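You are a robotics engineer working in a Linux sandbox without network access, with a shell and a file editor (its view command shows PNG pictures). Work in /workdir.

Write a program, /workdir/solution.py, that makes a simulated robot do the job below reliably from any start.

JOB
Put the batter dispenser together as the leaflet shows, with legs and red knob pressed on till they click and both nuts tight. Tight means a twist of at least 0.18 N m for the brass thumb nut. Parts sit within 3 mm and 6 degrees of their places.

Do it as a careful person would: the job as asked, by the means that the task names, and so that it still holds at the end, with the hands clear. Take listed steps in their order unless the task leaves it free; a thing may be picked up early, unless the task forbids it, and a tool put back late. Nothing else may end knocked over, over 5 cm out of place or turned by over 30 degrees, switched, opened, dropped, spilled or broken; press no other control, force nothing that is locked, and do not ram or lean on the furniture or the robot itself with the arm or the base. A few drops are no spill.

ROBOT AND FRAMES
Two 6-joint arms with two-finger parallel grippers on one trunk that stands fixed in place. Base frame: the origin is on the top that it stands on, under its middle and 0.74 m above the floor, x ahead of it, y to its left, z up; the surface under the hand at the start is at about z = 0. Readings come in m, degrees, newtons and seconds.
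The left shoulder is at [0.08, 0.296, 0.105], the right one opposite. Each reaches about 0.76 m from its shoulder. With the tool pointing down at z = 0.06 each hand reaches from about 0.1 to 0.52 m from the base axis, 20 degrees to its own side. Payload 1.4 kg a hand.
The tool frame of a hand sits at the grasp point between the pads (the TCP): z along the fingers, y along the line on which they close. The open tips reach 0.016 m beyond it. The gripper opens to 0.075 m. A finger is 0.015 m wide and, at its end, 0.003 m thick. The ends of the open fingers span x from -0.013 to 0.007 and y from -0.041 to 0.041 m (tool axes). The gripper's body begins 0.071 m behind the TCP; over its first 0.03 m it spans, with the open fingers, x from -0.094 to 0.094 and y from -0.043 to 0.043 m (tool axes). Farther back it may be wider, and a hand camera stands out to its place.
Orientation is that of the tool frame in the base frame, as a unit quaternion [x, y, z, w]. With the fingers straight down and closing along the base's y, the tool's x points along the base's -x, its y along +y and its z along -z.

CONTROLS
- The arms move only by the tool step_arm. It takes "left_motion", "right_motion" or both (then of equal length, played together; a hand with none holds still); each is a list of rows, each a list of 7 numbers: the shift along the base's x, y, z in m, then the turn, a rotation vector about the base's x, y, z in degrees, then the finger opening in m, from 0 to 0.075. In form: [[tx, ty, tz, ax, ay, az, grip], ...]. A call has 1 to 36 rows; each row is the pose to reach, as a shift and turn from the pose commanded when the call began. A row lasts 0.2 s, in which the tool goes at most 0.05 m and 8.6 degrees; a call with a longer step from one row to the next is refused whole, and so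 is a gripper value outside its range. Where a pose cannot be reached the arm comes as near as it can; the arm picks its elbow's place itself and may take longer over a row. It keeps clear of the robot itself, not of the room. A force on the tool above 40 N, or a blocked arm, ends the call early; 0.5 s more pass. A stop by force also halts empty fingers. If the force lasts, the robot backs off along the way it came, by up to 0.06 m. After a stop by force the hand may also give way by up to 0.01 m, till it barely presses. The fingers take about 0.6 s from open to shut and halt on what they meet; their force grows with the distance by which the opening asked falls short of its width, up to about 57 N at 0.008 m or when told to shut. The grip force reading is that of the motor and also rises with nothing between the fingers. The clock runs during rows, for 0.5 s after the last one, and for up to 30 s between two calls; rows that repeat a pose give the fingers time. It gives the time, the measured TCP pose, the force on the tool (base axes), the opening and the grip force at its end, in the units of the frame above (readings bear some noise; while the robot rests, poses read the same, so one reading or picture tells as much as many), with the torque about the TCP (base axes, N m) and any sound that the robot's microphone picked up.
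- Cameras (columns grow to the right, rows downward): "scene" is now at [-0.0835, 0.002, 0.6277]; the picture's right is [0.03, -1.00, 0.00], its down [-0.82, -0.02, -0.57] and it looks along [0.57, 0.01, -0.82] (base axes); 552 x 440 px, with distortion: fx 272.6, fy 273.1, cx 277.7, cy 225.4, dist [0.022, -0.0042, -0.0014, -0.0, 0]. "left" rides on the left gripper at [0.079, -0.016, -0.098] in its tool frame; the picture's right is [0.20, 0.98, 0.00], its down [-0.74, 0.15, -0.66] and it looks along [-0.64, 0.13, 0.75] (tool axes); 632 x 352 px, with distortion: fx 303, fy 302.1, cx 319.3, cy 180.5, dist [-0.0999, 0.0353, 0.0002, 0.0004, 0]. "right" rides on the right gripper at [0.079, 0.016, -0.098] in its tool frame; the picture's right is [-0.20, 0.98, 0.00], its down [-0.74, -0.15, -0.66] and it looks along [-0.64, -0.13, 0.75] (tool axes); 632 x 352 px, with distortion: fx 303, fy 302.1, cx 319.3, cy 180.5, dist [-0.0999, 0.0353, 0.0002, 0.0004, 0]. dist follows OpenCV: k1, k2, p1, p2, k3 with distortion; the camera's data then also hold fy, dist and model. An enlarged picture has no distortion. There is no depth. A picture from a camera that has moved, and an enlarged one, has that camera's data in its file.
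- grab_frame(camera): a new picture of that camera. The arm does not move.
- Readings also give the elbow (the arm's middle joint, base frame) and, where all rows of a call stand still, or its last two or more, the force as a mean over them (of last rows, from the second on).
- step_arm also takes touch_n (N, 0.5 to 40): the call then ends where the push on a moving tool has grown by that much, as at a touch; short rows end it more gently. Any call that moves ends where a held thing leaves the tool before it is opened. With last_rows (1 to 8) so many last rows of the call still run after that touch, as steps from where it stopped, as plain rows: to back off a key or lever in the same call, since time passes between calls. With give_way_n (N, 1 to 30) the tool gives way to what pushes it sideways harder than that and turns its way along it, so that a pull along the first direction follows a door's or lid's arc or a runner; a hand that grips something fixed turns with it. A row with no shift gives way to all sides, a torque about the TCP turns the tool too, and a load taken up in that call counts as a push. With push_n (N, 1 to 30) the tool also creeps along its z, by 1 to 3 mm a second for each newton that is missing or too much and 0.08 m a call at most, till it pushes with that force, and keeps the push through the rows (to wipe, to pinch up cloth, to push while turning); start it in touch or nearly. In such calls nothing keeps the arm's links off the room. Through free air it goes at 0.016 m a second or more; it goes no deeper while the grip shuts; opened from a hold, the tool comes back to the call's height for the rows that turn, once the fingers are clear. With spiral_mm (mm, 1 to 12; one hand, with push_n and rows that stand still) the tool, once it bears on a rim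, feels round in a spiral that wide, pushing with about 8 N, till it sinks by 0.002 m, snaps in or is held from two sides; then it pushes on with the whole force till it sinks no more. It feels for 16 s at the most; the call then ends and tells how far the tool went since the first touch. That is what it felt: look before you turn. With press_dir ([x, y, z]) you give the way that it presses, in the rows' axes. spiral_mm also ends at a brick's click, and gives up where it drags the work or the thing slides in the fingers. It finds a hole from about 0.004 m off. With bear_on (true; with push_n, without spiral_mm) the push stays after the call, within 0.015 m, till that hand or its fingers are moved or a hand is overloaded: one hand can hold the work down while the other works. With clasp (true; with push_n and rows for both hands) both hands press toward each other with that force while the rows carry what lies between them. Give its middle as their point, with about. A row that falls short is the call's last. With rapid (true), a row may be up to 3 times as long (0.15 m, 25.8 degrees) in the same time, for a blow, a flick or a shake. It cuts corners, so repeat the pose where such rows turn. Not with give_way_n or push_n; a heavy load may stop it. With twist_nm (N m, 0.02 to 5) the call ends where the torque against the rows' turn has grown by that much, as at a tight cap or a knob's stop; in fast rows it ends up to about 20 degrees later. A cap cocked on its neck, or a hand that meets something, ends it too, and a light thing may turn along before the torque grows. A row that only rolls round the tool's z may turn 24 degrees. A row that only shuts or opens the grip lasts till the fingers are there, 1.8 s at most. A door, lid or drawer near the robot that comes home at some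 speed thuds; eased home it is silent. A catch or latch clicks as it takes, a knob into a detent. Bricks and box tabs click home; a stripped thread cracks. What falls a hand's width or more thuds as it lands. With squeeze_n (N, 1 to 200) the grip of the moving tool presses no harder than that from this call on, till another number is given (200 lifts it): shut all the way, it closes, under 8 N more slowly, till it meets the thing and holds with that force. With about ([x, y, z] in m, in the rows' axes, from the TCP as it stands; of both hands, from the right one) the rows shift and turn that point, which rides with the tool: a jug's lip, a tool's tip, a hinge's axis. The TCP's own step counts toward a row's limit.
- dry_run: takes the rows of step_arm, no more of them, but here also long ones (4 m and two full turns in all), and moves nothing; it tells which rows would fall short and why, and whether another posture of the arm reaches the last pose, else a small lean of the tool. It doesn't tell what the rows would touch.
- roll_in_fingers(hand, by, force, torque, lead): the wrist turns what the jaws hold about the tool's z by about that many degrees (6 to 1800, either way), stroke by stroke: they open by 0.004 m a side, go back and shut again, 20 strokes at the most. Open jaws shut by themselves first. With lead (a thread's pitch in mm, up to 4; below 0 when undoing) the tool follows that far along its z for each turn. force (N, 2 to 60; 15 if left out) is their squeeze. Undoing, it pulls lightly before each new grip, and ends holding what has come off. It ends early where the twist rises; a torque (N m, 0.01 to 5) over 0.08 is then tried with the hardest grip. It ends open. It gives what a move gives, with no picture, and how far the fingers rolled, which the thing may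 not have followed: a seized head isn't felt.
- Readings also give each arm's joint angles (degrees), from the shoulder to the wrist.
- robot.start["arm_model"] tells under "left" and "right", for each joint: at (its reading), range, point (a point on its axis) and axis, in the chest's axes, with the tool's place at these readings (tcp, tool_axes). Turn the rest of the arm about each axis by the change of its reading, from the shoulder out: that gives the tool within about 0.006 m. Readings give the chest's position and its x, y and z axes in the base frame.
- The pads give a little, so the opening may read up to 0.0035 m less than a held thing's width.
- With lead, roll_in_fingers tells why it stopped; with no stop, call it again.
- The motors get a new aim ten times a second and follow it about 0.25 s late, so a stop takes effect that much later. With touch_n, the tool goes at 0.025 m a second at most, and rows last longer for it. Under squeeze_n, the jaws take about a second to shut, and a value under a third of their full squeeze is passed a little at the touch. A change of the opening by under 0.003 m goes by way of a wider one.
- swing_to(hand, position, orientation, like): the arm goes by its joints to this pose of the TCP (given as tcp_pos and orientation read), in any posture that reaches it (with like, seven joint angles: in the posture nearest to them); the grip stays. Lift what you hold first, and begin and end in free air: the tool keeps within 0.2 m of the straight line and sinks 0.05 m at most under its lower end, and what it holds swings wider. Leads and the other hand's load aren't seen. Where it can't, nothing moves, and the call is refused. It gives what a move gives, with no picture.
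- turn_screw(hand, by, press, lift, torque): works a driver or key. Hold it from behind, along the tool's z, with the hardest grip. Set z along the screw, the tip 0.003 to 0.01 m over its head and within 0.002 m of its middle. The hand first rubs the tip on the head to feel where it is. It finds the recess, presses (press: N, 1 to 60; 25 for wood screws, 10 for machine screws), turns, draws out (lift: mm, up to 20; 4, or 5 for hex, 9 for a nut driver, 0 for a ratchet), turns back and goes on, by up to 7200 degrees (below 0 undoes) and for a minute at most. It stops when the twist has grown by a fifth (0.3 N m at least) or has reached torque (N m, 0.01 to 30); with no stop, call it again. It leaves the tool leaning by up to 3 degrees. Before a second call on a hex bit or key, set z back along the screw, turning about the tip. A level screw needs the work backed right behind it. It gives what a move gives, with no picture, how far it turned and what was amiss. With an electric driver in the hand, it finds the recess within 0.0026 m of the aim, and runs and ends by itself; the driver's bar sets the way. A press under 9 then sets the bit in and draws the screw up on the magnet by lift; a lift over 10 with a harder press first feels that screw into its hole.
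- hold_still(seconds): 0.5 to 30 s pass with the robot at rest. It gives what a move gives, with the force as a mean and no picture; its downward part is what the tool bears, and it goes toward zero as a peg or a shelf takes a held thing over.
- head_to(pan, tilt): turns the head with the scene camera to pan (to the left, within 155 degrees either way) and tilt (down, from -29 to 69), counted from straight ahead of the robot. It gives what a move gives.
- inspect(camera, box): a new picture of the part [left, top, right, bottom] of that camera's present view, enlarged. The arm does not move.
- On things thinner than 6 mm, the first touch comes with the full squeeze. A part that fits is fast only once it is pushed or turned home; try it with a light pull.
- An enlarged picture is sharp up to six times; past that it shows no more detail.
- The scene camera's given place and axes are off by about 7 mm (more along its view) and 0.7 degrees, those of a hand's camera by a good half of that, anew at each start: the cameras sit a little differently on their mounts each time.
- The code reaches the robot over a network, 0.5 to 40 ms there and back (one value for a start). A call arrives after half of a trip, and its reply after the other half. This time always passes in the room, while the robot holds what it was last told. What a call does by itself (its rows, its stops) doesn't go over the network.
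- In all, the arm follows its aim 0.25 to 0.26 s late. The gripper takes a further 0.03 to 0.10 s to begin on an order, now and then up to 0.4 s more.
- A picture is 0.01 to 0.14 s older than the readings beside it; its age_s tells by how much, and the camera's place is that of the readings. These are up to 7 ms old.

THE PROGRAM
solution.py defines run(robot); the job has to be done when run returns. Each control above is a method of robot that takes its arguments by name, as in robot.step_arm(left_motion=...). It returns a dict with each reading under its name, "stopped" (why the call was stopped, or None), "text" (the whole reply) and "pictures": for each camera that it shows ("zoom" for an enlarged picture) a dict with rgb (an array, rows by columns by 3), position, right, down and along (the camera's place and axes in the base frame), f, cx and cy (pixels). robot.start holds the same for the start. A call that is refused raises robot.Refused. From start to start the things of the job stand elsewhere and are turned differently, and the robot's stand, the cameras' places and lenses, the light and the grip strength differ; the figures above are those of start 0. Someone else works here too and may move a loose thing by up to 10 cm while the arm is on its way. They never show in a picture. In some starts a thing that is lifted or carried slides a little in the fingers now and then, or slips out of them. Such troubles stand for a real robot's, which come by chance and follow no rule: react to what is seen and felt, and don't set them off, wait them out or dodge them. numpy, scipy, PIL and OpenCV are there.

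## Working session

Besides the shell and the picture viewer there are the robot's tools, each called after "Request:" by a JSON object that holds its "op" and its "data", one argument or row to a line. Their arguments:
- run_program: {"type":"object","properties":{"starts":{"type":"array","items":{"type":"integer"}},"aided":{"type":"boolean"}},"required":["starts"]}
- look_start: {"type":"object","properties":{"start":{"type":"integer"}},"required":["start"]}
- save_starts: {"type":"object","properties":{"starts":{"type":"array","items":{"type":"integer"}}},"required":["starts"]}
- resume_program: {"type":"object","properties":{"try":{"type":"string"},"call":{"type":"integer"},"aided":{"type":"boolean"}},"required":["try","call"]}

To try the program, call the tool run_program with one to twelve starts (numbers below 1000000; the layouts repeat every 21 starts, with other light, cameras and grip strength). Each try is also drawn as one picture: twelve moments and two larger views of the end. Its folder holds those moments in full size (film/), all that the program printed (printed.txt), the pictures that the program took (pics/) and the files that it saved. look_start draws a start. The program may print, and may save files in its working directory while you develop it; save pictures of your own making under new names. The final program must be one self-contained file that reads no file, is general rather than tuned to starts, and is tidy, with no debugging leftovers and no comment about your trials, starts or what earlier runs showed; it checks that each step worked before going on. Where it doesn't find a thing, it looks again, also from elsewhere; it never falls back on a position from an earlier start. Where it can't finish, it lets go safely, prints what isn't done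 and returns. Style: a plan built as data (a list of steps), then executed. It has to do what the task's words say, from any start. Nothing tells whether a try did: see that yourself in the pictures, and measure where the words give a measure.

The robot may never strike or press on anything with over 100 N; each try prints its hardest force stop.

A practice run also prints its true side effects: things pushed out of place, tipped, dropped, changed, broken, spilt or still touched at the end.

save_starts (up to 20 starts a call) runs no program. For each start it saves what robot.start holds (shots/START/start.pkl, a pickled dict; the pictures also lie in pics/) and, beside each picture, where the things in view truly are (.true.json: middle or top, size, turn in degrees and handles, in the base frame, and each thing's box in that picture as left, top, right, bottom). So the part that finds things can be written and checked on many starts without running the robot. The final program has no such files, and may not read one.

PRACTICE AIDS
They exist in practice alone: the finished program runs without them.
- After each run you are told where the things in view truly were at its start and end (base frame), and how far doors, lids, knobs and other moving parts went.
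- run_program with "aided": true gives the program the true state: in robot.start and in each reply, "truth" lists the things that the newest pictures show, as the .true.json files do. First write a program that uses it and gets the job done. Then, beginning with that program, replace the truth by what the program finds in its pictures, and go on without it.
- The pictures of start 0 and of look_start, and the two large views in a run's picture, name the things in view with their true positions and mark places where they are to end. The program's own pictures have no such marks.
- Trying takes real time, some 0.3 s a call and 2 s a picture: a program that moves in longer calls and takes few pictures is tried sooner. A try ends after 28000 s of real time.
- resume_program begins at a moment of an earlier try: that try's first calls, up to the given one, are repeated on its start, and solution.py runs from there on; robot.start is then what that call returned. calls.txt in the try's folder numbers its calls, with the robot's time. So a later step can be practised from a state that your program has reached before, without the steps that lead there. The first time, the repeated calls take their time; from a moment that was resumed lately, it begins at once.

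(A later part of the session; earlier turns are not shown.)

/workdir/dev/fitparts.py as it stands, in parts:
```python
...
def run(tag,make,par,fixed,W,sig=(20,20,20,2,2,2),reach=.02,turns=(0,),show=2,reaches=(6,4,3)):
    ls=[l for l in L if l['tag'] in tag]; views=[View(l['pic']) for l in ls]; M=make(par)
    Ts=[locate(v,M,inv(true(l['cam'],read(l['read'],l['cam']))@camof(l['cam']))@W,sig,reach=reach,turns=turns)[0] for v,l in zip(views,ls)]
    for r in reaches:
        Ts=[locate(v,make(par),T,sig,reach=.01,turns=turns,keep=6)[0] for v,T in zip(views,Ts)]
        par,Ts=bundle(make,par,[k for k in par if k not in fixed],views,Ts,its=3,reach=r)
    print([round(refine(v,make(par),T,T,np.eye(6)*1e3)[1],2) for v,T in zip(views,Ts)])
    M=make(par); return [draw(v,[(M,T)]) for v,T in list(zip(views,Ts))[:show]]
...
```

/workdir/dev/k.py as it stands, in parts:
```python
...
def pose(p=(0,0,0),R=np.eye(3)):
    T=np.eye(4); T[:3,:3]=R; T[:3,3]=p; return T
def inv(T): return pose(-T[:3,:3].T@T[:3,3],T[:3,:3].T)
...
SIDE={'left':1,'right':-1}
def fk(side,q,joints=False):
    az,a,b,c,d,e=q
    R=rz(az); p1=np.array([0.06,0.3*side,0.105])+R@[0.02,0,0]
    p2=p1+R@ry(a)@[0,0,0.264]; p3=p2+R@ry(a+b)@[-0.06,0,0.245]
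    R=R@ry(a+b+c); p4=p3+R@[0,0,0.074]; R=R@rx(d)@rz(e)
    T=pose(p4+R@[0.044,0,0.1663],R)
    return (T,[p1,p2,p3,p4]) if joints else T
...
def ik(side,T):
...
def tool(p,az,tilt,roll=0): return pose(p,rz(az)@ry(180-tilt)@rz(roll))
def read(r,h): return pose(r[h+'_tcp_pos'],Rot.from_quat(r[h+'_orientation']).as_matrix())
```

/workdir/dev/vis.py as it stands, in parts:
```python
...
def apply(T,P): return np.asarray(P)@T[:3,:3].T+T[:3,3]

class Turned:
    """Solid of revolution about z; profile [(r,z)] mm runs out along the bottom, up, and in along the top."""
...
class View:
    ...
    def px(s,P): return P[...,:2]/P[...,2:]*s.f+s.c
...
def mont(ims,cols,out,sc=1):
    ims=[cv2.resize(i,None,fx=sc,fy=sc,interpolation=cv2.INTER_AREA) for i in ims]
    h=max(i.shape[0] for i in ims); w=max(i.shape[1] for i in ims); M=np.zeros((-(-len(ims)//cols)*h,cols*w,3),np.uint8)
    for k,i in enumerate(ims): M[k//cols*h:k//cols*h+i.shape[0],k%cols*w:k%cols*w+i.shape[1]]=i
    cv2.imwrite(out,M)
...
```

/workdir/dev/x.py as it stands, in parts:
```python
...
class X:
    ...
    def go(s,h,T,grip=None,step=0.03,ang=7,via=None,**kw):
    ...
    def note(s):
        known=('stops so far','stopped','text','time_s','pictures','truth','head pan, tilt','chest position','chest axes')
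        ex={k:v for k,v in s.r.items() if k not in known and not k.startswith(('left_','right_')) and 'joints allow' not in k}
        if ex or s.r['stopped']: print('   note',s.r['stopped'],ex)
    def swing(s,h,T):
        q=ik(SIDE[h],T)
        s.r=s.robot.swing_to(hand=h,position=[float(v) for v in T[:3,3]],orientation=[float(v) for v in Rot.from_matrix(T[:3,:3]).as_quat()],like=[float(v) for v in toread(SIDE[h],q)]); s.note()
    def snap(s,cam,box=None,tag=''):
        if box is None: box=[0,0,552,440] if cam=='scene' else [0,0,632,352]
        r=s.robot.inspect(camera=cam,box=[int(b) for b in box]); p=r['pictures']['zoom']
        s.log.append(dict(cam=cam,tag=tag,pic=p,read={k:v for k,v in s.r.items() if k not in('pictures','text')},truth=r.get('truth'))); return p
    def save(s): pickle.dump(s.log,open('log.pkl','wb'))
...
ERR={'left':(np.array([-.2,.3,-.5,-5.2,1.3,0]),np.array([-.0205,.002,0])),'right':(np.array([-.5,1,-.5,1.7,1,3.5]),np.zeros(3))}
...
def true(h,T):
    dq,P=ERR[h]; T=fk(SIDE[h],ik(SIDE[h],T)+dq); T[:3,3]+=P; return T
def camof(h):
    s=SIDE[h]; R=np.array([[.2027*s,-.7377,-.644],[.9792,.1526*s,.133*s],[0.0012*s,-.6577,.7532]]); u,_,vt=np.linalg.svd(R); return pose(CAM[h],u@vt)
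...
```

View /workdir/v/a.png

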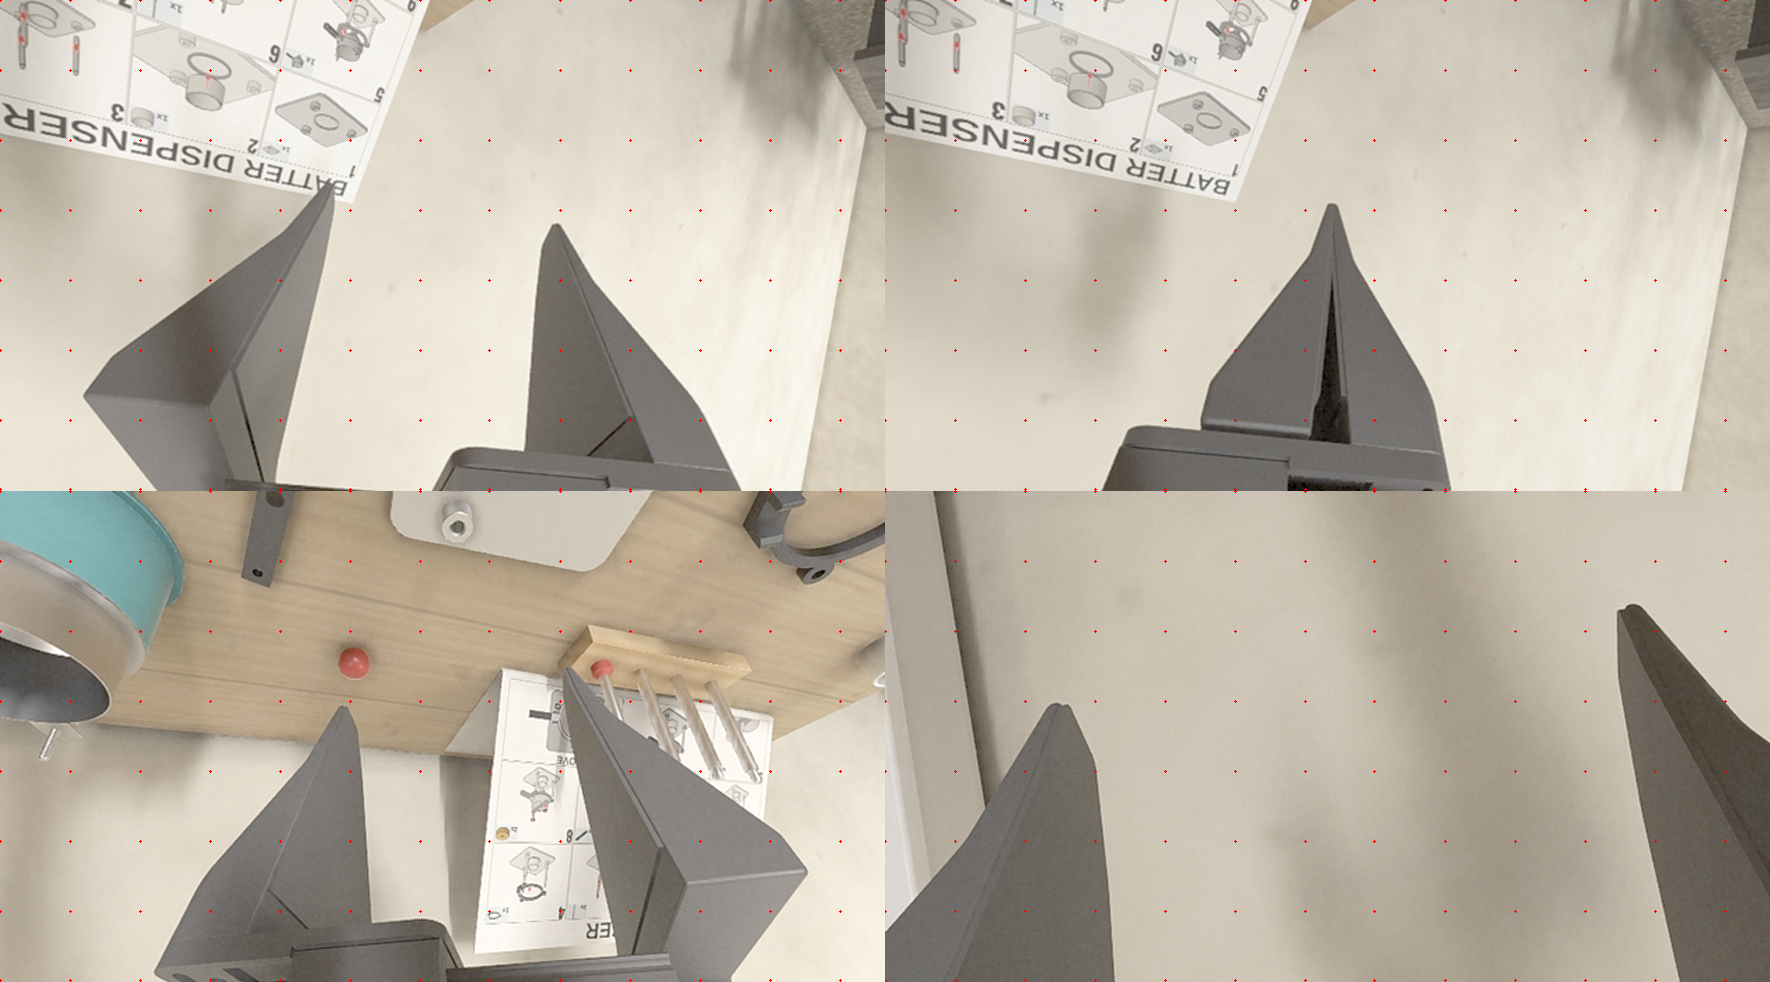

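```bash
cd /workdir && python3 - <<'E'
import sys; sys.path.insert(0,'/workdir/dev')
from ba import *
from x import camof
X=camof('left')
ray=lambda uv:X[:3,:3]@np.array([(uv[0]/1.4-319.7)/280.6,(uv[1]/1.4-180)/280.6,1])
for n,a,b,s in (('tip',(331,184),(444,205),-1),('tipR',(557,225),(450,205),1),('rootout',(84,395),(317,422),-1),('knee',(111,357),(326,384),-1),('bend',(280,234),(428,255),-1),('rootin',(209,404),(424,430),-1),('kneeR',(697,401),(541,384),1)):
    t=np.linalg.lstsq(np.c_[ray(a),-ray(b)],np.array([0,s*.0375,0]),rcond=None)[0]; print(n,(X[:3,3]+t[1]*ray(b))*1e3)
for uv,y in (((543,245),.0375),((527,450),.0375),((334,215),-.0375),((277,478),-.0375),((232,370),-.0375),((632,416),.0375)):
    r=ray(uv); print(uv,(X[:3,3]+r*(y-X[1,3])/r[1])*1e3)
E
cat > /tmp/g.py <<'E'
import sys; sys.path.insert(0,'/workdir/dev')
from ba import *
from x import *
L=pickle.load(open('runs/006_start16/log.pkl','rb'))
ims=[]
for l in L[43:48]:
    v=View(l['pic']); T=true('right',read(l['read'],'right')); q=ik(-1,read(l['read'],'right'))+ERR['right'][0]; _,J=fk(-1,q,True)
    im=(255*(v.rgb[...,::-1]/255)**.6).astype(np.uint8).copy()
    P=lambda p:tuple(int(a) for a in v.px(apply(inv(v.T),p)))
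    for a,b in zip(J,J[1:]+[apply(T,[-.044,0,-.07])]): cv2.line(im,P(a),P(b),(0,255,0),1); cv2.circle(im,P(b),3,(0,255,0))
    def bx(x,y,z,c):
        V=[(a,b,d) for a in x for b in y for d in z]
        for i in range(8):
            for j in (1,2,4):
                if not i&j: cv2.line(im,P(apply(T,np.array(V[i])/1e3)),P(apply(T,np.array(V[i|j])/1e3)),c,1)
    bx((-94,6),(-43,43),(-101,-71),(0,0,255)); bx((72,98),(5,31),(-118,-92),(255,0,0))
    for s in (1,-1): cv2.circle(im,P(apply(T,[.005,.0375*s,.016])),2,(0,255,255))
    ims.append(im)
mont(ims,3,'v/a.png',1.1)
E
python3 /tmp/g.py
```

```text
tip [ 5.47 -2.52 12.28]
tipR [ 7.67 -0.92  9.6 ]
rootout [  8.25 -25.24 -65.66]
knee [  8.4  -25.34 -58.43]
bend [ 11.24  -7.71 -20.72]
rootin [  8.05  -6.18 -65.21]
kneeR [  8.12  18.73 -53.02]
(543, 245) [-6.01 37.5  14.32]
(527, 450) [-49.69  37.5  -42.13]
(334, 215) [ -1.28 -37.5    5.85]
(277, 478) [-39.38 -37.5  -59.52]
(232, 370) [ 22.21 -37.5  -65.49]
(632, 416) [  8.89  37.5  -58.59]
```

View /workdir/v/a.png

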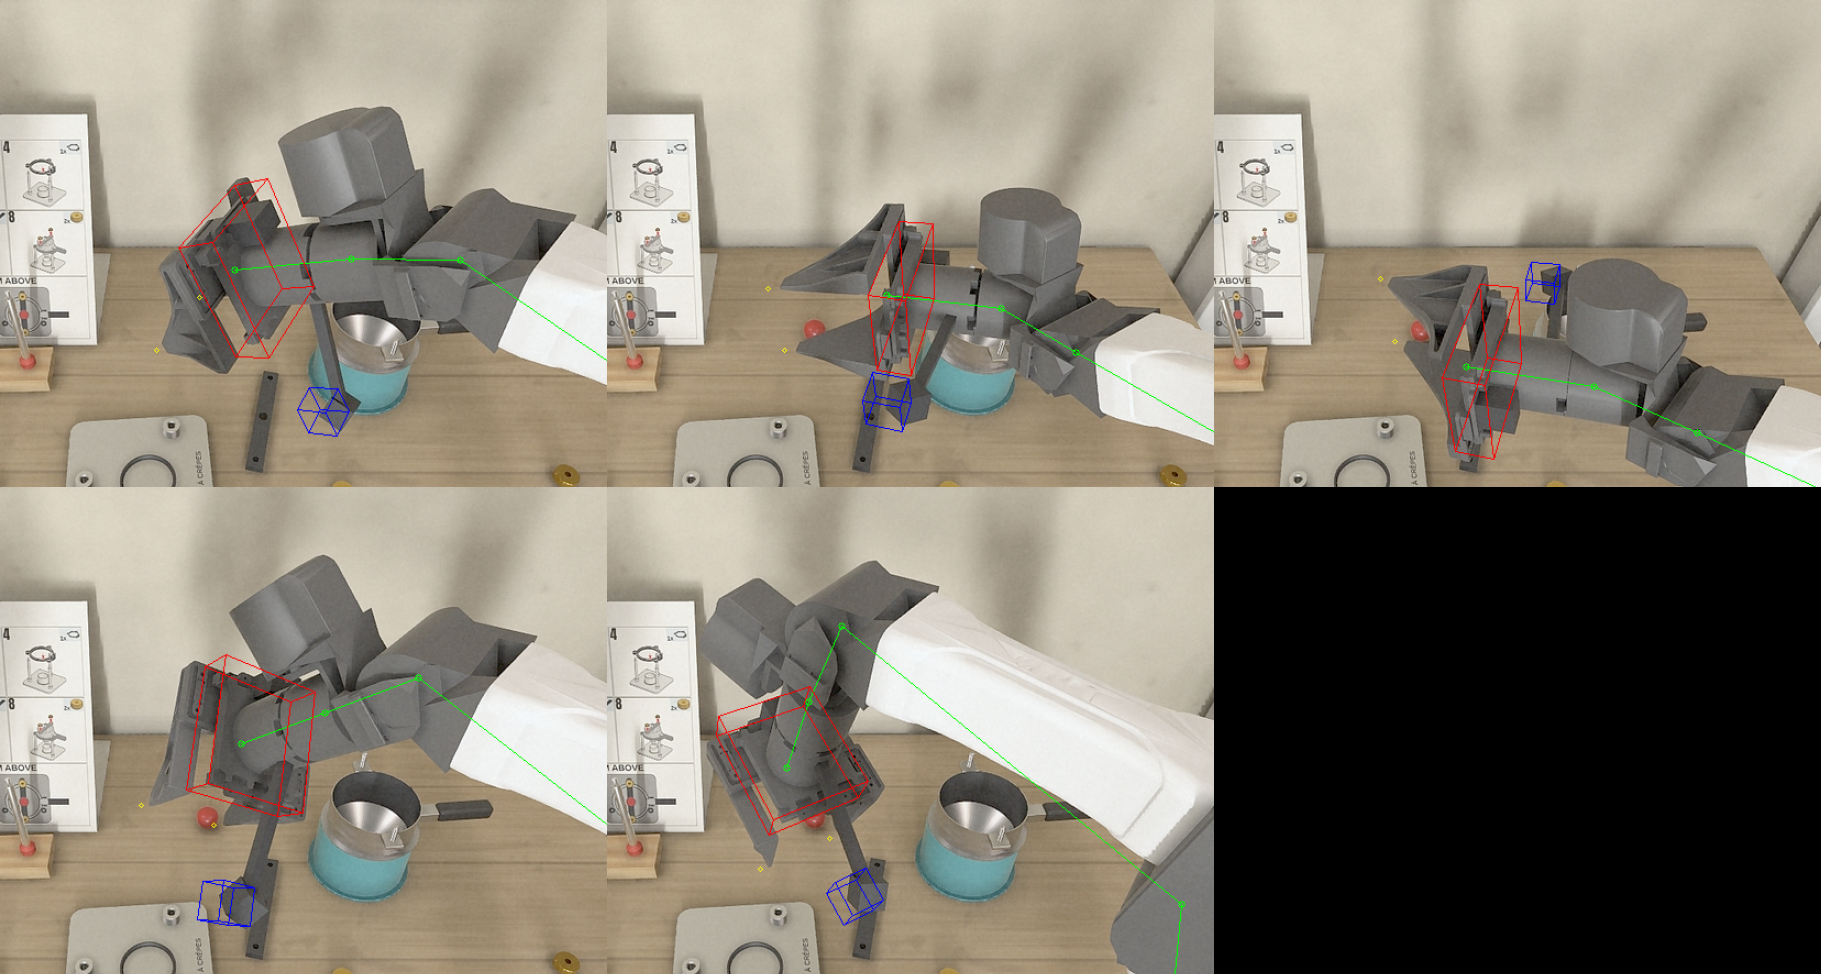

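```bash
cd /workdir && cat > /tmp/f.py <<'E'
import sys; sys.path.insert(0,'/workdir/dev')
from fitparts import *
def rods(p):
    m=[box((-100,100),(-28,28),(0,22))]
    for k in (-1.5,-.5,.5): m.append(Turned([(0,22),(p['r'],22),(p['r'],p['sh']),(p['pr'],p['sh']+.01),(p['pr'],p['tz']),(p['tr'],p['top']),(0,p['top'])],at=(k*p['d'],0)))
    m.append(Turned([(0,22),(p['b0'],22),(p['br'],p['b1']),(p['br'],p['b2']),(p['r2'],p['b3']),(p['r2'],p['sh2']),(p['pr2'],p['sh2']+.01),(p['pr2'],p['tz2']),(p['tr2'],p['top2']),(0,p['top2'])],at=(1.5*p['d'],0)))
    return m
par=dict(r=6,sh=127,pr=4,tz=136,tr=2.3,top=140,d=48,b0=8.5,br=10,b1=24,b2=33,r2=5,b3=39,sh2=141,pr2=3,tz2=149,tr2=1.6,top2=152)
ims=run(['rods','plunger','ball'],rods,par,['d','top','top2'],pose([.431,.293,0],rz(-88)),sig=(10,10,10,1,1,1),reach=.012,show=8,reaches=(6,4))
ims=[ims[i] for i in (0,4,6)]
def knob(p): return [Turned([(0,0),(p['r0'],0)]+[(p[f'r{i}'],z) for i,z in enumerate((3,8,13,18,22),1)]+[(p['r6'],25),(0,25)],crease=0)]
ims+=run(['knob'],knob,dict(r0=9,r1=12.5,r2=14.5,r3=15,r4=14,r5=11,r6=5),['r3'],pose([.501,-.012,0]),sig=(10,10,10,.5,.5,.5),show=1,reaches=(8,5))
L2=pickle.load(open('runs/007_start16/log.pkl','rb'))
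for i,b in ((6,(240,190,380,320)),(10,(240,240,380,370)),(21,(220,70,360,200))):
    im=L2[i]['pic']['rgb'][b[1]:b[3],b[0]:b[2],::-1]; ims.append(cv2.resize((255*(im/255)**.7).astype(np.uint8),None,fx=2.7,fy=2.7,interpolation=cv2.INTER_CUBIC))
ims=ims[:4]+[np.hstack(ims[4:6])[:,60:692],ims[6]]
mont(ims,3,'v/a.png',.9)
E
python3 /tmp/f.py 2>&1 | sed 's/([0-9.]*)//g'
```

```text
r=5.87, sh=127.31, pr=3.88, tz=136.20, tr=2.31, b0=9.24, br=9.89, b1=22.98, b2=31.90, r2=4.95, b3=37.41, sh2=141.40, pr2=2.99, tz2=150.01, tr2=1.17
r=5.88, sh=127.31, pr=3.90, tz=136.27, tr=2.36, b0=9.25, br=9.90, b1=23.01, b2=31.92, r2=4.96, b3=37.28, sh2=141.37, pr2=3.00, tz2=149.89, tr2=1.28
[np.float64, np.float64, np.float64, np.float64, np.float64, np.float64, np.float64, np.float64]
r0=8.58, r1=12.64, r2=14.76, r4=14.79, r5=12.87, r6=8.12
r0=8.55, r1=12.69, r2=14.76, r4=14.81, r5=12.87, r6=8.22
[np.float64, np.float64, np.float64, np.float64]
```

View /workdir/v/a.png

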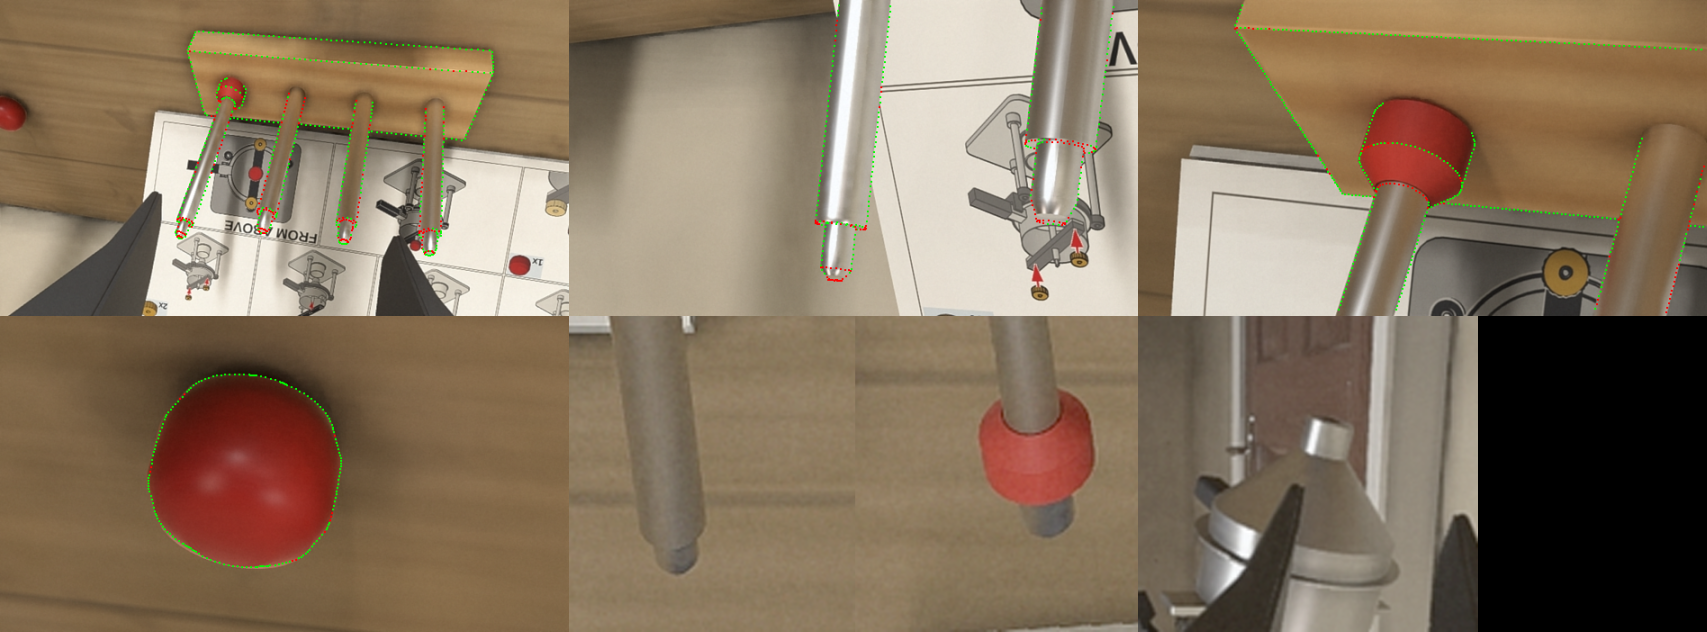

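```bash
mkdir -p /workdir/src && cd /workdir && cat > src/10_geometry.py <<'E'
"""Puts the batter dispenser together as its leaflet shows.

Parts are found with the scene camera and measured by fitting the edges of their shapes to the
pictures. Each arm learns its own pose error from views of the dispenser's base. Every move is
checked against a model of the table, and every step is checked by sight before the next begins.
Lengths are in metres and angles in degrees; only the shapes are written in millimetres.
"""
import copy
from collections import namedtuple

import cv2
import numpy as np
from scipy.spatial import ConvexHull
from scipy.spatial.transform import Rotation

MM = 1e-3
UP = np.array([0.0, 0.0, 1.0])
norm = np.linalg.norm


class Setback(Exception):
    """A step did not work out; it may be tried again."""


# ---------------------------------------------------------------- geometry

def rx(a):
    c, s = np.cos(np.radians(a)), np.sin(np.radians(a))
    return np.array([[1, 0, 0], [0, c, -s], [0, s, c]])


def ry(a):
    c, s = np.cos(np.radians(a)), np.sin(np.radians(a))
    return np.array([[c, 0, s], [0, 1, 0], [-s, 0, c]])


def rz(a):
    c, s = np.cos(np.radians(a)), np.sin(np.radians(a))
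    return np.array([[c, -s, 0], [s, c, 0], [0, 0, 1]])


def pose(p=(0, 0, 0), R=np.eye(3)):
    T = np.eye(4)
    T[:3, :3], T[:3, 3] = R, p
    return T


def inv(T):
    return pose(-T[:3, :3].T @ T[:3, 3], T[:3, :3].T)


def apply(T, points):
    return np.asarray(points) @ T[:3, :3].T + T[:3, 3]


def unit(v):
    v = np.asarray(v, float)
    return v / (norm(v, axis=-1, keepdims=True) + 1e-12)


def wrap(a):
    return (a + 180) % 360 - 180


def heading(v):
    return np.degrees(np.arctan2(v[1], v[0]))


def lean(T):
    return np.degrees(np.arccos(np.clip(T[2, 2], -1, 1)))


def raised(T, height):
    return pose(UP * height) @ T


def twist(x):
    """Pose from a shift and a rotation vector in radians."""
    return pose(x[:3], Rotation.from_rotvec(x[3:]).as_matrix())


def untwist(T):
    return np.r_[T[:3, 3], Rotation.from_matrix(T[:3, :3]).as_rotvec()]


def between(A, B):
    """Shift and turn, along the base's axes, that lead from pose A to pose B."""
    turn = Rotation.from_matrix(B[:3, :3] @ A[:3, :3].T).as_rotvec(degrees=True)
    return np.r_[B[:3, 3] - A[:3, 3], turn]


def shifted(A, d):
    return pose(A[:3, 3] + d[:3], Rotation.from_rotvec(d[3:], degrees=True).as_matrix() @ A[:3, :3])


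def line(A, B, step=0.02, turn=6.0):
    d = between(A, B)
    n = int(max(norm(d[:3]) / step, norm(d[3:]) / turn)) + 1
    return [shifted(A, d * k / n) for k in range(1, n + 1)]


def about(point, R):
    """Rotation R about a point."""
    return pose(point - R @ point, R)


def align(a, b):
    """Smallest rotation that takes direction a to direction b."""
    axis = np.cross(unit(a), unit(b))
    return Rotation.from_rotvec(unit(axis) * np.arctan2(norm(axis), unit(a) @ unit(b))).as_matrix()


def adjoint(T):
    """Carries a small twist from frame T into the frame that T is given in."""
    R = T[:3, :3]
    return np.block([[R, np.cross(T[:3, 3], R.T).T], [np.zeros((3, 3)), R]])


def doubt(mm, degrees, pivot=(0, 0, 0)):
    """Covariance of a pose that may be off by a shift and by a turn about a pivot."""
    A = adjoint(pose(pivot))
    return A @ np.diag(np.r_[np.ones(3) * mm * MM, np.radians(np.ones(3) * degrees)] ** 2) @ A.T


# ---------------------------------------------------------------- kinematics
# Joints: swivel, shoulder, elbow, wrist pitch, wrist yaw, roll; side is 1 for left, -1 for right.

JOINT_LOW = np.array([-135, -70, 25, -88, -88, -118])
JOINT_HIGH = np.array([135, 110, 172, 88, 88, 118])
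WRIST_TO_TCP = np.array([0.044, 0, 0.1663])


def shoulder(side):
    return np.array([0.06, 0.3 * side, 0.105])


def chain(side, q):
    """Frames of the upper arm, forearm, wrist and tool."""
    upper = pose(shoulder(side), rz(q[0])) @ pose([0.02, 0, 0], ry(q[1]))
    fore = upper @ pose([0, 0, 0.264], ry(q[2]))
    wrist = fore @ pose([-0.06, 0, 0.245], ry(q[3]))
    R = rx(q[4]) @ rz(q[5])
    return upper, fore, wrist, wrist @ pose(R @ WRIST_TO_TCP + [0, 0, 0.074], R)


def joints(side, T):
    """Joint angles for a tool pose; NaN where it is out of reach."""
    w = T[:3, 3] - T[:3, :3] @ WRIST_TO_TCP - shoulder(side)
    swivel = heading(w)
    M = rz(-swivel) @ T[:3, :3]
    pitch = np.arctan2(M[0, 2], M[2, 2]) % (2 * np.pi)
    r, z = np.hypot(w[0], w[1]) - 0.02 - 0.074 * np.sin(pitch), w[2] - 0.074 * np.cos(pitch)
    fore = np.hypot(0.06, 0.245)
    c = (r * r + z * z - 0.264 ** 2 - fore ** 2) / (2 * 0.264 * fore)
    if abs(c) > 1:
        return np.full(6, np.nan)
    bend = np.arccos(c)
    a = np.arctan2(r, z) - np.arctan2(fore * np.sin(bend), 0.264 + fore * c)
    b = bend + np.arctan2(0.06, 0.245)
    rest = [a, b, pitch - a - b, -np.arcsin(np.clip(M[1, 2], -1, 1)), np.arctan2(M[1, 0], M[1, 1])]
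    return np.r_[swivel, np.degrees(rest)]


def slack(q):
    """Degrees left to the nearest joint limit."""
    return -99.0 if np.isnan(q[0]) else min((q - JOINT_LOW).min(), (JOINT_HIGH - q).min())


def tool_pose(point, azimuth, tilt, pad=(0, 0, 0)):
    """Tool tilted from straight down toward an azimuth, jaws level, with its spot `pad` at `point`."""
    return pose(point, rz(azimuth) @ ry(180 - tilt)) @ pose(-np.asarray(pad, float))


E
cat > src/20_shapes.py <<'E'
# ---------------------------------------------------------------- solids

Edges = namedtuple("Edges", "point along outward weight dark")


def joined(pieces):
    return Edges(*map(np.concatenate, zip(*pieces)))


class Solid:
    """A body with edges to look for (unless its weight is 0), that hides things and takes up room."""

    def __init__(self, frame, centre, radius, dark=False, weight=1.0, crease=0.6):
        self.frame, self.centre, self.radius = frame, centre, radius
        self.dark, self.weight, self.crease = dark, weight, crease

    def moved(self, T):
        other = copy.copy(self)
        other.frame, other.centre = T @ self.frame, apply(T, self.centre)
        return other

    def edges(self, eye, step):
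        e = joined(self.own_edges(apply(inv(self.frame), eye), step))
        R = self.frame[:3, :3].T
        return apply(self.frame, e.point), e.along @ R, e.outward @ R, e.weight * self.weight, e.dark * self.dark

    def hides(self, points, eye):
        ray = unit(points - eye)
        near = norm(np.cross(self.centre - eye, ray), axis=1) < self.radius
        if near.any():
            back = inv(self.frame)
            near[near] = self.own_hides(apply(back, points[near]), apply(back, eye))
        return near

    def distance(self, points):
        return self.own_distance(apply(inv(self.frame), points))


class Turned(Solid):
    """Solid of revolution; its profile of (r, z) runs out along the bottom, up, and in along the top."""

    def __init__(self, profile, at=(0, 0), **looks):
        self.p = np.array(profile, float) * MM
        self.d = np.roll(self.p, -1, 0) - self.p
        self.n = unit(np.c_[self.d[:, 1], -self.d[:, 0]])
        middle = (self.p[:, 1].min() + self.p[:, 1].max()) / 2
        frame = pose([at[0] * MM, at[1] * MM, 0])
        super().__init__(frame, frame[:3, 3] + UP * middle, norm(self.p - [0, middle], axis=1).max(), **looks)

    def own_edges(self, eye, step):
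        for i, (r, z) in enumerate(self.p):
            a, b = self.n[i - 1], self.n[i]
            if r > 0:
                t = np.linspace(0, 2 * np.pi, max(16, int(2 * np.pi * r / step)), endpoint=False)
                u = np.c_[np.cos(t), np.sin(t), 0 * t]
                P, before, after = u * r + UP * z, u * a[0] + UP * a[1], u * b[0] + UP * b[1]
                faces = ((eye - P) * before).sum(1) > 0, ((eye - P) * after).sum(1) > 0
                convex, rim = a[0] * b[1] > a[1] * b[0], faces[0] != faces[1]
                crease = (a @ b < 0.8) * self.crease * (1 if convex else 0.5)
                yield P, np.cross(UP, u), unit(before + after), np.where(rim, convex, faces[0] * crease), rim
            if b[0] > 0.05 and r + self.d[i, 0] / 2 > 0:
                c = (b[0] * r - b[1] * (eye[2] - z)) / (b[0] * np.hypot(eye[0], eye[1]) + 1e-12)
                n = int(norm(self.d[i]) / step) + 1
                k, one = (np.arange(n)[:, None] + 0.5) / n, np.ones((n, 1))
                for t in np.arctan2(eye[1], eye[0]) + np.array([1, -1]) * np.arccos(c) if abs(c) < 1 else ():
                    u = np.array([np.cos(t), np.sin(t), 0])
                    d = u * self.d[i, 0] + UP * self.d[i, 1]
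                    yield u * r + UP * z + k * d, one * unit(d), one * (u * b[0] + UP * b[1]), one[:, 0], one[:, 0]

    def own_hides(self, P, eye):
        d, hit = eye - P, np.zeros(len(P), bool)
        with np.errstate(all="ignore"):
            for (r0, z0), (dr, dz) in zip(self.p, self.d):
                if dz == 0:
                    t = (z0 - P[:, 2]) / d[:, 2]
                    r = norm(P[:, :2] + t[:, None] * d[:, :2], axis=1)
                    hit |= (t > 0) & (t < 1) & (abs(r - r0 - dr / 2) < abs(dr) / 2)
                elif r0 + dr / 2 > 0:
                    m, n = r0 + dr / dz * (P[:, 2] - z0), dr / dz * d[:, 2]
                    a, b = (d[:, :2] ** 2).sum(1) - n * n, (P[:, :2] * d[:, :2]).sum(1) - m * n
                    root = np.sqrt(b * b - a * ((P[:, :2] ** 2).sum(1) - m * m))
                    for t in ((root - b) / a, (-root - b) / a):
                        hit |= (t > 0) & (t < 1) & (abs(P[:, 2] + t * d[:, 2] - z0 - dz / 2) < abs(dz) / 2)
        return hit

    def own_distance(self, P):
        w = np.c_[np.hypot(P[:, 0], P[:, 1]), P[:, 2]][:, None] - self.p
        t = np.clip((w * self.d).sum(2) / (self.d ** 2).sum(1), 0, 1)
        crossed = ((w[..., 1] < 0) != (w[..., 1] < self.d[:, 1])) & ((w * self.n).sum(2) * self.d[:, 1] < 0)
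        return norm(w - t[..., None] * self.d, axis=2).min(1) * np.where(crossed.sum(1) % 2, -1, 1)


class Hull(Solid):
    """Convex solid round the given corners."""

    def __init__(self, corners, **looks):
        V = np.array(corners, float) * MM
        hull = ConvexHull(V)
        N = hull.equations[:, :3]
        self.planes = np.unique(hull.equations.round(6), axis=0)
        self.lines = [(*V[np.delete(hull.simplices[i], k)], N[i], N[j]) for i in range(len(N))
                      for k, j in enumerate(hull.neighbors[i]) if j > i and N[i] @ N[j] < 0.9999]
        super().__init__(pose(), V.mean(0), norm(V - V.mean(0), axis=1).max(), **looks)

    def own_edges(self, eye, step):
        A, B, a, b = map(np.array, zip(*self.lines))
        faces = ((eye - A) * a).sum(1) > 0, ((eye - A) * b).sum(1) > 0
        rim = faces[0] != faces[1]
        weight = np.where(rim, 1, faces[0] * ((a * b).sum(1) < 0.8) * self.crease)
        n = (norm(B - A, axis=1) / step).astype(int) + 1
        i = np.repeat(np.arange(len(n)), n)
        k = (np.arange(len(i)) - (np.cumsum(n) - n)[i] + 0.5) / n[i]
        yield A[i] + k[:, None] * (B - A)[i], unit(B - A)[i], unit(a + b)[i], weight[i], rim[i]

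    def own_hides(self, P, eye):
        d = (eye - P) @ self.planes[:, :3].T
        d[abs(d) < 1e-12] = 1e-12
        t = -(P @ self.planes[:, :3].T + self.planes[:, 3]) / d
        return np.where(d < 0, t, 0).max(1).clip(0) < np.where(d > 0, t, 1).min(1).clip(None, 1)

    def own_distance(self, P):
        return (P @ self.planes[:, :3].T + self.planes[:, 3]).max(1)


class Balls(Solid):
    """A rough body made of balls, given as rows of x, y, z and radius in metres."""

    def __init__(self, rows):
        self.at, self.r = rows[:, :3], rows[:, 3]
        centre = self.at.mean(0)
        super().__init__(pose(), centre, (norm(self.at - centre, axis=1) + self.r).max(), weight=0)

    def own_hides(self, P, eye):
        c = self.at - eye
        t = np.clip(unit(P - eye) @ c.T, 0, norm(P - eye, axis=1)[:, None])
        return ((c * c).sum(1) - 2 * t * (unit(P - eye) @ c.T) + t * t < self.r ** 2).any(1)

    def own_distance(self, P):
        squares = (P * P).sum(1)[:, None] - 2 * P @ self.at.T + (self.at ** 2).sum(1)
        return (np.sqrt(squares.clip(0)) - self.r).min(1)


def box(xs, ys, zs, **looks):
    return Hull([(x, y, z) for x in xs for y in ys for z in zs], **looks)


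def tube(inner, outer, low, high, **more):
    return Turned([(inner, low), (outer, low), (outer, high), (inner, high)], **more)


def bore(radius, z, **more):
    """The mouth of a hole in a level face."""
    return tube(radius, radius + 0.01, z - 0.01, z + 0.01, **more)


def moved(solids, T):
    return [s.moved(T) for s in solids]


# ---------------------------------------------------------------- the parts (millimetres, z up)

SOCKETS = [70 * rz(a)[:2, 0] for a in (90, 205, 335)]
STUDS = [(0, 61), (0, -61)]
BLOCK_HOLES = (-72, -24, 24, 72)
PLATE = [(70.5 * np.sign(rz(q + 45)[0, 0]) + 15.1 * rz(q + a)[0, 0],
          66.5 * np.sign(rz(q + 45)[1, 0]) + 15.1 * rz(q + a)[1, 0] + 10)
         for q in (0, 90, 180, 270) for a in range(0, 91, 15)]

SHAPES = {
    "base": [Hull([(x, y, z) for x, y in PLATE for z in (0.9, 9.7)]),
             tube(28.5, 31.3, 9.7, 14, dark=True, crease=0)]
    + [Turned([(4.1, 9.7), (10.1, 9.7), (10.1, 24), (5.1, 24), (4.1, 22)], at=s) for s in SOCKETS],
    "cup": [Turned([(0, 0.6), (27, 0.6), (27, 35.4), (23.8, 35.4), (23.8, 3), (0, 3)])],
    "leg": [Turned([(0, 0), (2.3, 0), (3.9, 3.7), (3.9, 12), (5.9, 12), (5.9, 117.6), (3.9, 117.6),
                    (3.9, 126.3), (2.3, 130), (0, 130)], crease=0.3)],
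    "ring": [tube(53.2, 61.8, 0.6, 11.3, dark=True), box((62, 75.8), (-15.8, 15.8), (0.6, 11.5), dark=True)]
    + [tube(4.6, 10.2, 0.4, 11.7, at=s, dark=True) for s in SOCKETS]
    + [Hull([(x, s * y, z) for x in (62, 75.8)
             for y, z in ((10.2, 11.5), (15.8, 11.5), (15.8, 28), (13, 28), (10.2, 24.5))], dark=True)
       for s in (1, -1)],
    "funnel": [Turned([(7, 3), (10.5, 3), (10.5, 18), (51.2, 60), (51.2, 74), (59, 74), (59, 75.4), (51.2, 75.4),
                       (51.2, 115), (50, 115), (50, 60.5), (7, 18.5)], crease=0.4),
               box((51, 80), (-8, 8), (82, 98), weight=0.5),
               Hull([(x, s * y, z) for x in (80, 147) for s in (1, -1)
                     for y, z in ((6.5, 78.6), (9.2, 81.6), (9.2, 99.4), (6.5, 102.4))], dark=True, crease=0)]
    + [box((-9.9, 9.9), (np.sign(y) * 51, np.sign(y) * 71), (110.8, 115)) for _, y in STUDS]
    + [Turned([(0, 115), (2.9, 115), (2.9, 135), (1.4, 137.5), (0, 137.5)], at=s, weight=1.5) for s in STUDS],
    "plunger": [Turned([(0, 0), (3, 0), (4.9, 4), (4.9, 18), (9.9, 18), (9.9, 28), (4.95, 33.3), (4.95, 137.6),
                        (3, 137.6), (3, 145.8), (1.3, 148), (0, 148)], crease=0.3)],
    "bar": [box((-71, 71), (-9.9, 9.9), (0.1, 9.9), dark=True), bore(5.4, 9.9)]
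    + [bore(3.4, 9.9, at=(y, 0)) for _, y in STUDS],
    "nut": [tube(3.4, 12.8, 0.3, 13)],
    "knob": [Turned([(0, 0), (8.6, 0), (12.7, 3), (14.8, 8), (15, 13), (14.8, 18), (12.9, 22), (8.2, 25), (0, 25)],
                    crease=0)],
    "block": [box((-100, 100), (-28, 28), (0, 22))],
    "rest": [Turned([(54, 0), (64, 0), (64, 3), (58, 3), (58, 74), (54, 74)])],
}


def finger(side, opening, **looks):
    """One finger in the tool frame: its slim tip and its thick root."""
    def section(z, front, back, thick):
        return [(x, side * (opening / MM / 2 + y), z) for x in (front, back) for y in (0, thick)]
    tip, waist, root = section(13.5, 6, -6, 2.6), section(-20, 8, -32, 5.5), section(-58, 8, -62, 22)
    return [Hull(tip + waist, dark=True, crease=0, **looks), Hull(waist + root, weight=0)]


def ball_row(first, last, count):
    return np.linspace(first, last, count) * MM


# Balls that fill the robot's links, each in the frame of its link; the finger's y counts from its pad.
FINGER_BALLS = np.vstack([ball_row((4.5, 1.5, 13.5, 2.5), (4, 2.5, -20, 4), 6),
                          ball_row((-4, 1.5, 13.5, 2.5), (-29, 2.5, -20, 4), 6),
                          ball_row((-4, 2, 0, 3), (-12, 3, -20, 4), 3),
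                          ball_row((1, 5, -31, 7), (-3, 11, -56, 12), 3),
                          ball_row((-17, 5, -31, 7), (-26, 11, -56, 12), 3),
                          ball_row((-36, 5, -31, 7), (-52, 11, -56, 12), 3),
                          ball_row((-74, 11, -64, 13), (-84, 11, -68, 12), 2)])
HAND_BALLS = np.vstack([ball_row((-76, y, -84, 20), (-12, y, -84, 20), 4) for y in (-26, 0, 26)]
                       + [ball_row((-44, 0, -112, 31), (-44, 0, -170, 31), 3)])
CAMERA_BALLS = np.vstack([ball_row((88, -18, -108, 20), (88, -18, -108, 20), 1),
                          ball_row((66, -14, -116, 10), (0, -5, -138, 10), 5)])
LINK_BALLS = (ball_row((0, 0, 60, 45), (0, 0, 264, 55), 5),
              ball_row((-55, 0, 40, 50), (-60, 0, 245, 42), 6),
              np.vstack([ball_row((0, 0, 30, 40), (-45, 0, 60, 36), 2), ball_row((-78, 0, 74, 44), (-78, 0, 74, 44), 1)]))
PILLARS = [tube(0, 55, 0, 110, at=(0, 0), weight=0), tube(0, 45, 0, 700, at=(-40, 0), weight=0)]


E
cat > src/30_vision.py <<'E'
# ---------------------------------------------------------------- fitting shapes to pictures

FAINT_EDGE = 0.012
Sight = namedtuple("Sight", "T score info")


def camera_pose(picture):
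    u, _, vt = np.linalg.svd(np.array([picture["right"], picture["down"], picture["along"]]).T)
    return pose(picture["position"], u @ vt)


class View:
    """A picture without distortion, taken from camera pose T."""

    def __init__(self, picture, T):
        self.rgb, self.T, self.f = picture["rgb"], T, picture["f"]
        self.centre = np.array([picture["cx"], picture["cy"]])
        self.size = np.array(self.rgb.shape[1::-1])
        light = np.log(cv2.GaussianBlur(self.rgb.astype(np.float32), (0, 0), 0.9) + 25)
        r, g, b = cv2.split(cv2.GaussianBlur(light, (0, 0), 0.8))
        planes = np.dstack([light @ np.float32([0.3, 0.5, 0.2]), 1.5 * (r - b), 1.5 * (r + b - 2 * g)])
        self.gx, self.gy = cv2.Sobel(planes, -1, 1, 0, scale=1 / 8), cv2.Sobel(planes, -1, 0, 1, scale=1 / 8)
        self.field = None

    def pixel(self, P):
        """Pixel of points given in the camera's frame."""
        return P[..., :2] / P[..., 2:] * self.f + self.centre

    def outline(self, solids, T, blockers=(), gap=5):
        """Edge points, in their own frame, that solids at pose T show in this view."""
        eye = apply(inv(T), self.T[:3, 3])
        step = max(gap * min(norm(eye - s.centre) for s in solids) / self.f, 0.4 * MM)
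        e = joined([s.edges(eye, step) for s in solids if s.weight])
        P = apply(inv(self.T) @ T, e.point)
        uv = self.pixel(P)
        seen = (e.weight > 0) & (P[:, 2] > 0.02) & (uv > 3).all(1) & (uv < self.size - 4).all(1)
        lifted = e.point + 0.2 * MM * e.outward
        for s in solids:
            seen[seen] = ~s.hides(lifted[seen], eye)
        lifted = apply(T, lifted)
        for s in blockers:
            seen[seen] = ~s.hides(lifted[seen], self.T[:3, 3])
        return Edges(*(a[seen] for a in e))

    def project(self, e, T):
        """Pixels of edge points, their outward normals, and how a twist of T moves them along those."""
        C = inv(self.T) @ T
        P = apply(C, e.point)
        uv = self.pixel(P)
        t = unit(self.pixel(apply(C, e.point + 1e-4 * e.along)) - uv)
        n = np.c_[t[:, 1], -t[:, 0]]
        n[((self.pixel(apply(C, e.point + 1e-4 * e.outward)) - uv) * n).sum(1) < 0] *= -1
        g = np.c_[n, -(n * P[:, :2]).sum(1) / P[:, 2]] * self.f / P[:, 2:] @ C[:3, :3]
        return uv, n, np.c_[g, np.cross(e.point, g)]

    def match(self, uv, n, dark, reach):
        """Offset along each normal to the likeliest edge, and how clear that edge is (0 to 1)."""
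        k = np.arange(-reach - 1, reach + 1.01, 0.5)
        at = (uv[:, None] + k[:, None] * n[:, None]).astype(np.float32)
        gx, gy = (cv2.remap(g, at[..., 0], at[..., 1], cv2.INTER_LINEAR) for g in (self.gx, self.gy))
        across, along = gx * n[:, None, :1] + gy * n[:, None, 1:], gy * n[:, None, :1] - gx * n[:, None, 1:]
        a, b = (across ** 2).sum(2), (along ** 2).sum(2)
        clear = np.clip((a - 3 * b) / (a + b + FAINT_EDGE ** 2), 0, 1)
        clear[dark[:, None] * across[..., 0] < 0] *= 0.1
        m = np.sqrt(a)
        peak = (m[:, 1:-1] >= m[:, :-2]) & (m[:, 1:-1] > m[:, 2:])
        merit = peak * (clear * m ** 0.35 * np.exp(-0.5 * (k / reach) ** 2))[:, 1:-1]
        i, j = np.arange(len(uv)), merit.argmax(1) + 1
        left, middle, right = m[i, j - 1], m[i, j], m[i, j + 1]
        fine = np.clip(0.25 * (left - right) / (left - 2 * middle + right - 1e-9), -0.25, 0.25)
        return k[j] + fine, clear[i, j] * (merit.max(1) > 0)

    def slide(self, e, T, reach, count):
        """The best places for an outline that slides over the picture, as (merit, pose)."""
        if self.field is None:
            xx, yy, xy = (self.gx ** 2).sum(2), (self.gy ** 2).sum(2), (self.gx * self.gy).sum(2)
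            total = xx + yy + (1.5 * FAINT_EDGE) ** 2
            field = np.dstack([(xx - yy) / total, 2 * xy / total, self.gx[..., 0] / total ** 0.5,
                               self.gy[..., 0] / total ** 0.5])
            self.field = cv2.GaussianBlur(field, (0, 0), 2)[::2, ::2]
        uv, n, _ = self.project(e, T)
        c = apply(inv(self.T) @ T, e.point.mean(0))
        r = int(reach * self.f / c[2] / 2) + 1
        field = cv2.copyMakeBorder(self.field, r, r + 1, r, r + 1, cv2.BORDER_CONSTANT)
        wanted = np.c_[n[:, 0] ** 2 - n[:, 1] ** 2, 2 * n[:, 0] * n[:, 1], n * e.dark[:, None]]
        wanted *= (e.weight / (1 + 0.5 * e.dark) / e.weight.sum())[:, None]
        merit = np.zeros((2 * r + 1, 2 * r + 1), np.float32)
        for (u, v), w in zip(np.round(uv / 2).astype(int), wanted.astype(np.float32)):
            merit += field[v:v + 2 * r + 1, u:u + 2 * r + 1] @ w
        peaks = np.argwhere(merit >= cv2.dilate(merit, np.ones((7, 7), np.uint8)))
        for v, u in sorted(peaks, key=lambda p: -merit[p[0], p[1]])[:count]:
            to = c + np.array([u - r, v - r, 0]) * 2 * c[2] / self.f
            yield merit[v, u], self.T @ pose(R=align(c, to)) @ inv(self.T) @ T

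    def refine(self, solids, T, guess, cover, blockers=()):
        """Pulls the pose T onto the picture's edges, held by the prior (guess, cover)."""
        prior = np.linalg.inv(cover)
        for reach in (7, 5, 4, 3, 2, 2):
            e = self.outline(solids, T, blockers)
            if len(e.point) < 12:
                return Sight(guess, 0.0, np.zeros((6, 6)))
            uv, n, J = self.project(e, T)
            d, clear = self.match(uv, n, e.dark, reach)
            x, off = np.zeros(6), untwist(inv(guess) @ T)
            for scale in (reach, reach / 2, reach / 4, reach / 4):
                w = clear * e.weight / (1 + ((d - J @ x) / scale) ** 2) ** 2 / (4 * max(scale, 0.7) ** 2)
                info = J.T @ (J * w[:, None])
                x = np.linalg.solve(info + prior, J.T @ (w * d) - prior @ off)
            T = T @ twist(x)
        slop = max(1.0, 0.2 * MM * self.f / norm(apply(T, e.point.mean(0)) - self.T[:3, 3]))
        return Sight(T, np.average(clear * np.exp(-0.5 * ((d - J @ x) / slop) ** 2), weights=e.weight), info)

    def locate(self, solids, guess, cover, reach, blockers=(), turns=(0,), tries=3):
        """Finds solids up to `reach` beside the guess, turned about their z by one of `turns`."""
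        places = []
        for turn in turns:
            T = guess @ pose(R=rz(turn))
            e = self.outline(solids, T, blockers, gap=7)
            if len(e.point) >= 12:
                places += [(merit, start, T) for merit, start in self.slide(e, T, reach, tries)]
        places.sort(key=lambda p: -p[0])
        sights = [self.refine(solids, start, T, cover, blockers) for _, start, T in places[:tries]]
        return max(sights, key=lambda s: s.score, default=Sight(guess, 0.0, np.zeros((6, 6))))


def blurred(info, cover):
    """Information that is left once noise of the given covariance is added."""
    return info @ np.linalg.inv(np.eye(6) + cover @ info)


def fuse(guess, cover, sights):
    """The pose that agrees best with a prior and with several sights."""
    terms = [Sight(guess, 1.0, np.linalg.inv(cover))] + list(sights)
    T = guess
    for _ in range(4):
        pull = sum(s.info @ untwist(inv(s.T) @ T) for s in terms)
        T = T @ twist(-np.linalg.solve(sum(s.info for s in terms), pull))
    return T


E
cat > build.py <<'E'
import glob,sys
core=''.join(open(f).read() for f in sorted(glob.glob('/workdir/src/*.py'))).rstrip()+'\n'
open('/workdir/dev/core.py','w').write(core)
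if len(sys.argv)>1:
    extra=''.join('\n\n'+open('/workdir/dev/'+a+'.py').read() for a in sys.argv[1:] if a!='final')
    open('/workdir/solution.py','w').write(core+extra)
E
python3 build.py
cat > dev/u.py <<'E'
import sys,pickle,json,glob,time
sys.path.insert(0,'/workdir/dev')
from core import *
np.set_printoptions(precision=2,suppress=True,linewidth=170)
def draw(view,items,blockers=(),sc=1,gamma=.75,label=''):
    im=cv2.resize((255*(view.rgb[...,::-1]/255)**gamma).astype(np.uint8),None,fx=sc,fy=sc,interpolation=cv2.INTER_CUBIC)
    for model,T in items:
        e=view.outline(model,T,blockers)
        if not len(e.point): continue
        uv,n,_=view.project(e,T); d,q=view.match(uv,n,e.dark,2)
        for p,a,b in zip((uv+.5)*sc-.5,d,q):
            x,y=int(round(p[0])),int(round(p[1])); im[y:y+2,x:x+2]=(0,255,0) if b>.3 and abs(a)<1.2 else (0,0,255)
    cv2.putText(im,label,(3,16),0,.55,(0,255,255),1)
    return im
def mont(ims,cols,out='/workdir/v/a.png',sc=1):
    ims=[cv2.resize(i,None,fx=sc,fy=sc,interpolation=cv2.INTER_AREA) for i in ims]
    h=max(i.shape[0] for i in ims); w=max(i.shape[1] for i in ims); M=np.zeros((-(-len(ims)//cols)*h,cols*w,3),np.uint8)
    for k,i in enumerate(ims): M[k//cols*h:k//cols*h+i.shape[0],k%cols*w:k%cols*w+i.shape[1]]=i
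    cv2.imwrite(out,M)
def read(r,h): return pose(r[h+'_tcp_pos'],Rotation.from_quat(r[h+'_orientation']).as_matrix())
E
cat > solution.py <<'E'
import sys; sys.path.insert(0,'/workdir/dev')
from x import *
def run(robot):
    x=X(robot)
    for h in SIDE: x.go(h,pose([0,0,.04])@x.T(h))
    for h in SIDE:
        x.swing(h,tool([.2,.27*SIDE[h],.22],-60*SIDE[h],10) if 0 else tool([.25,.2*SIDE[h],.22],-35*SIDE[h],22))
        for g in (.075,.045,.016):
            x.go(h,x.T(h),grip=g); x.r=robot.hold_still(seconds=.5); x.snap(h,[200,90,440,224],tag='fing')
    x.save()
E
```

```text
(no output)
```

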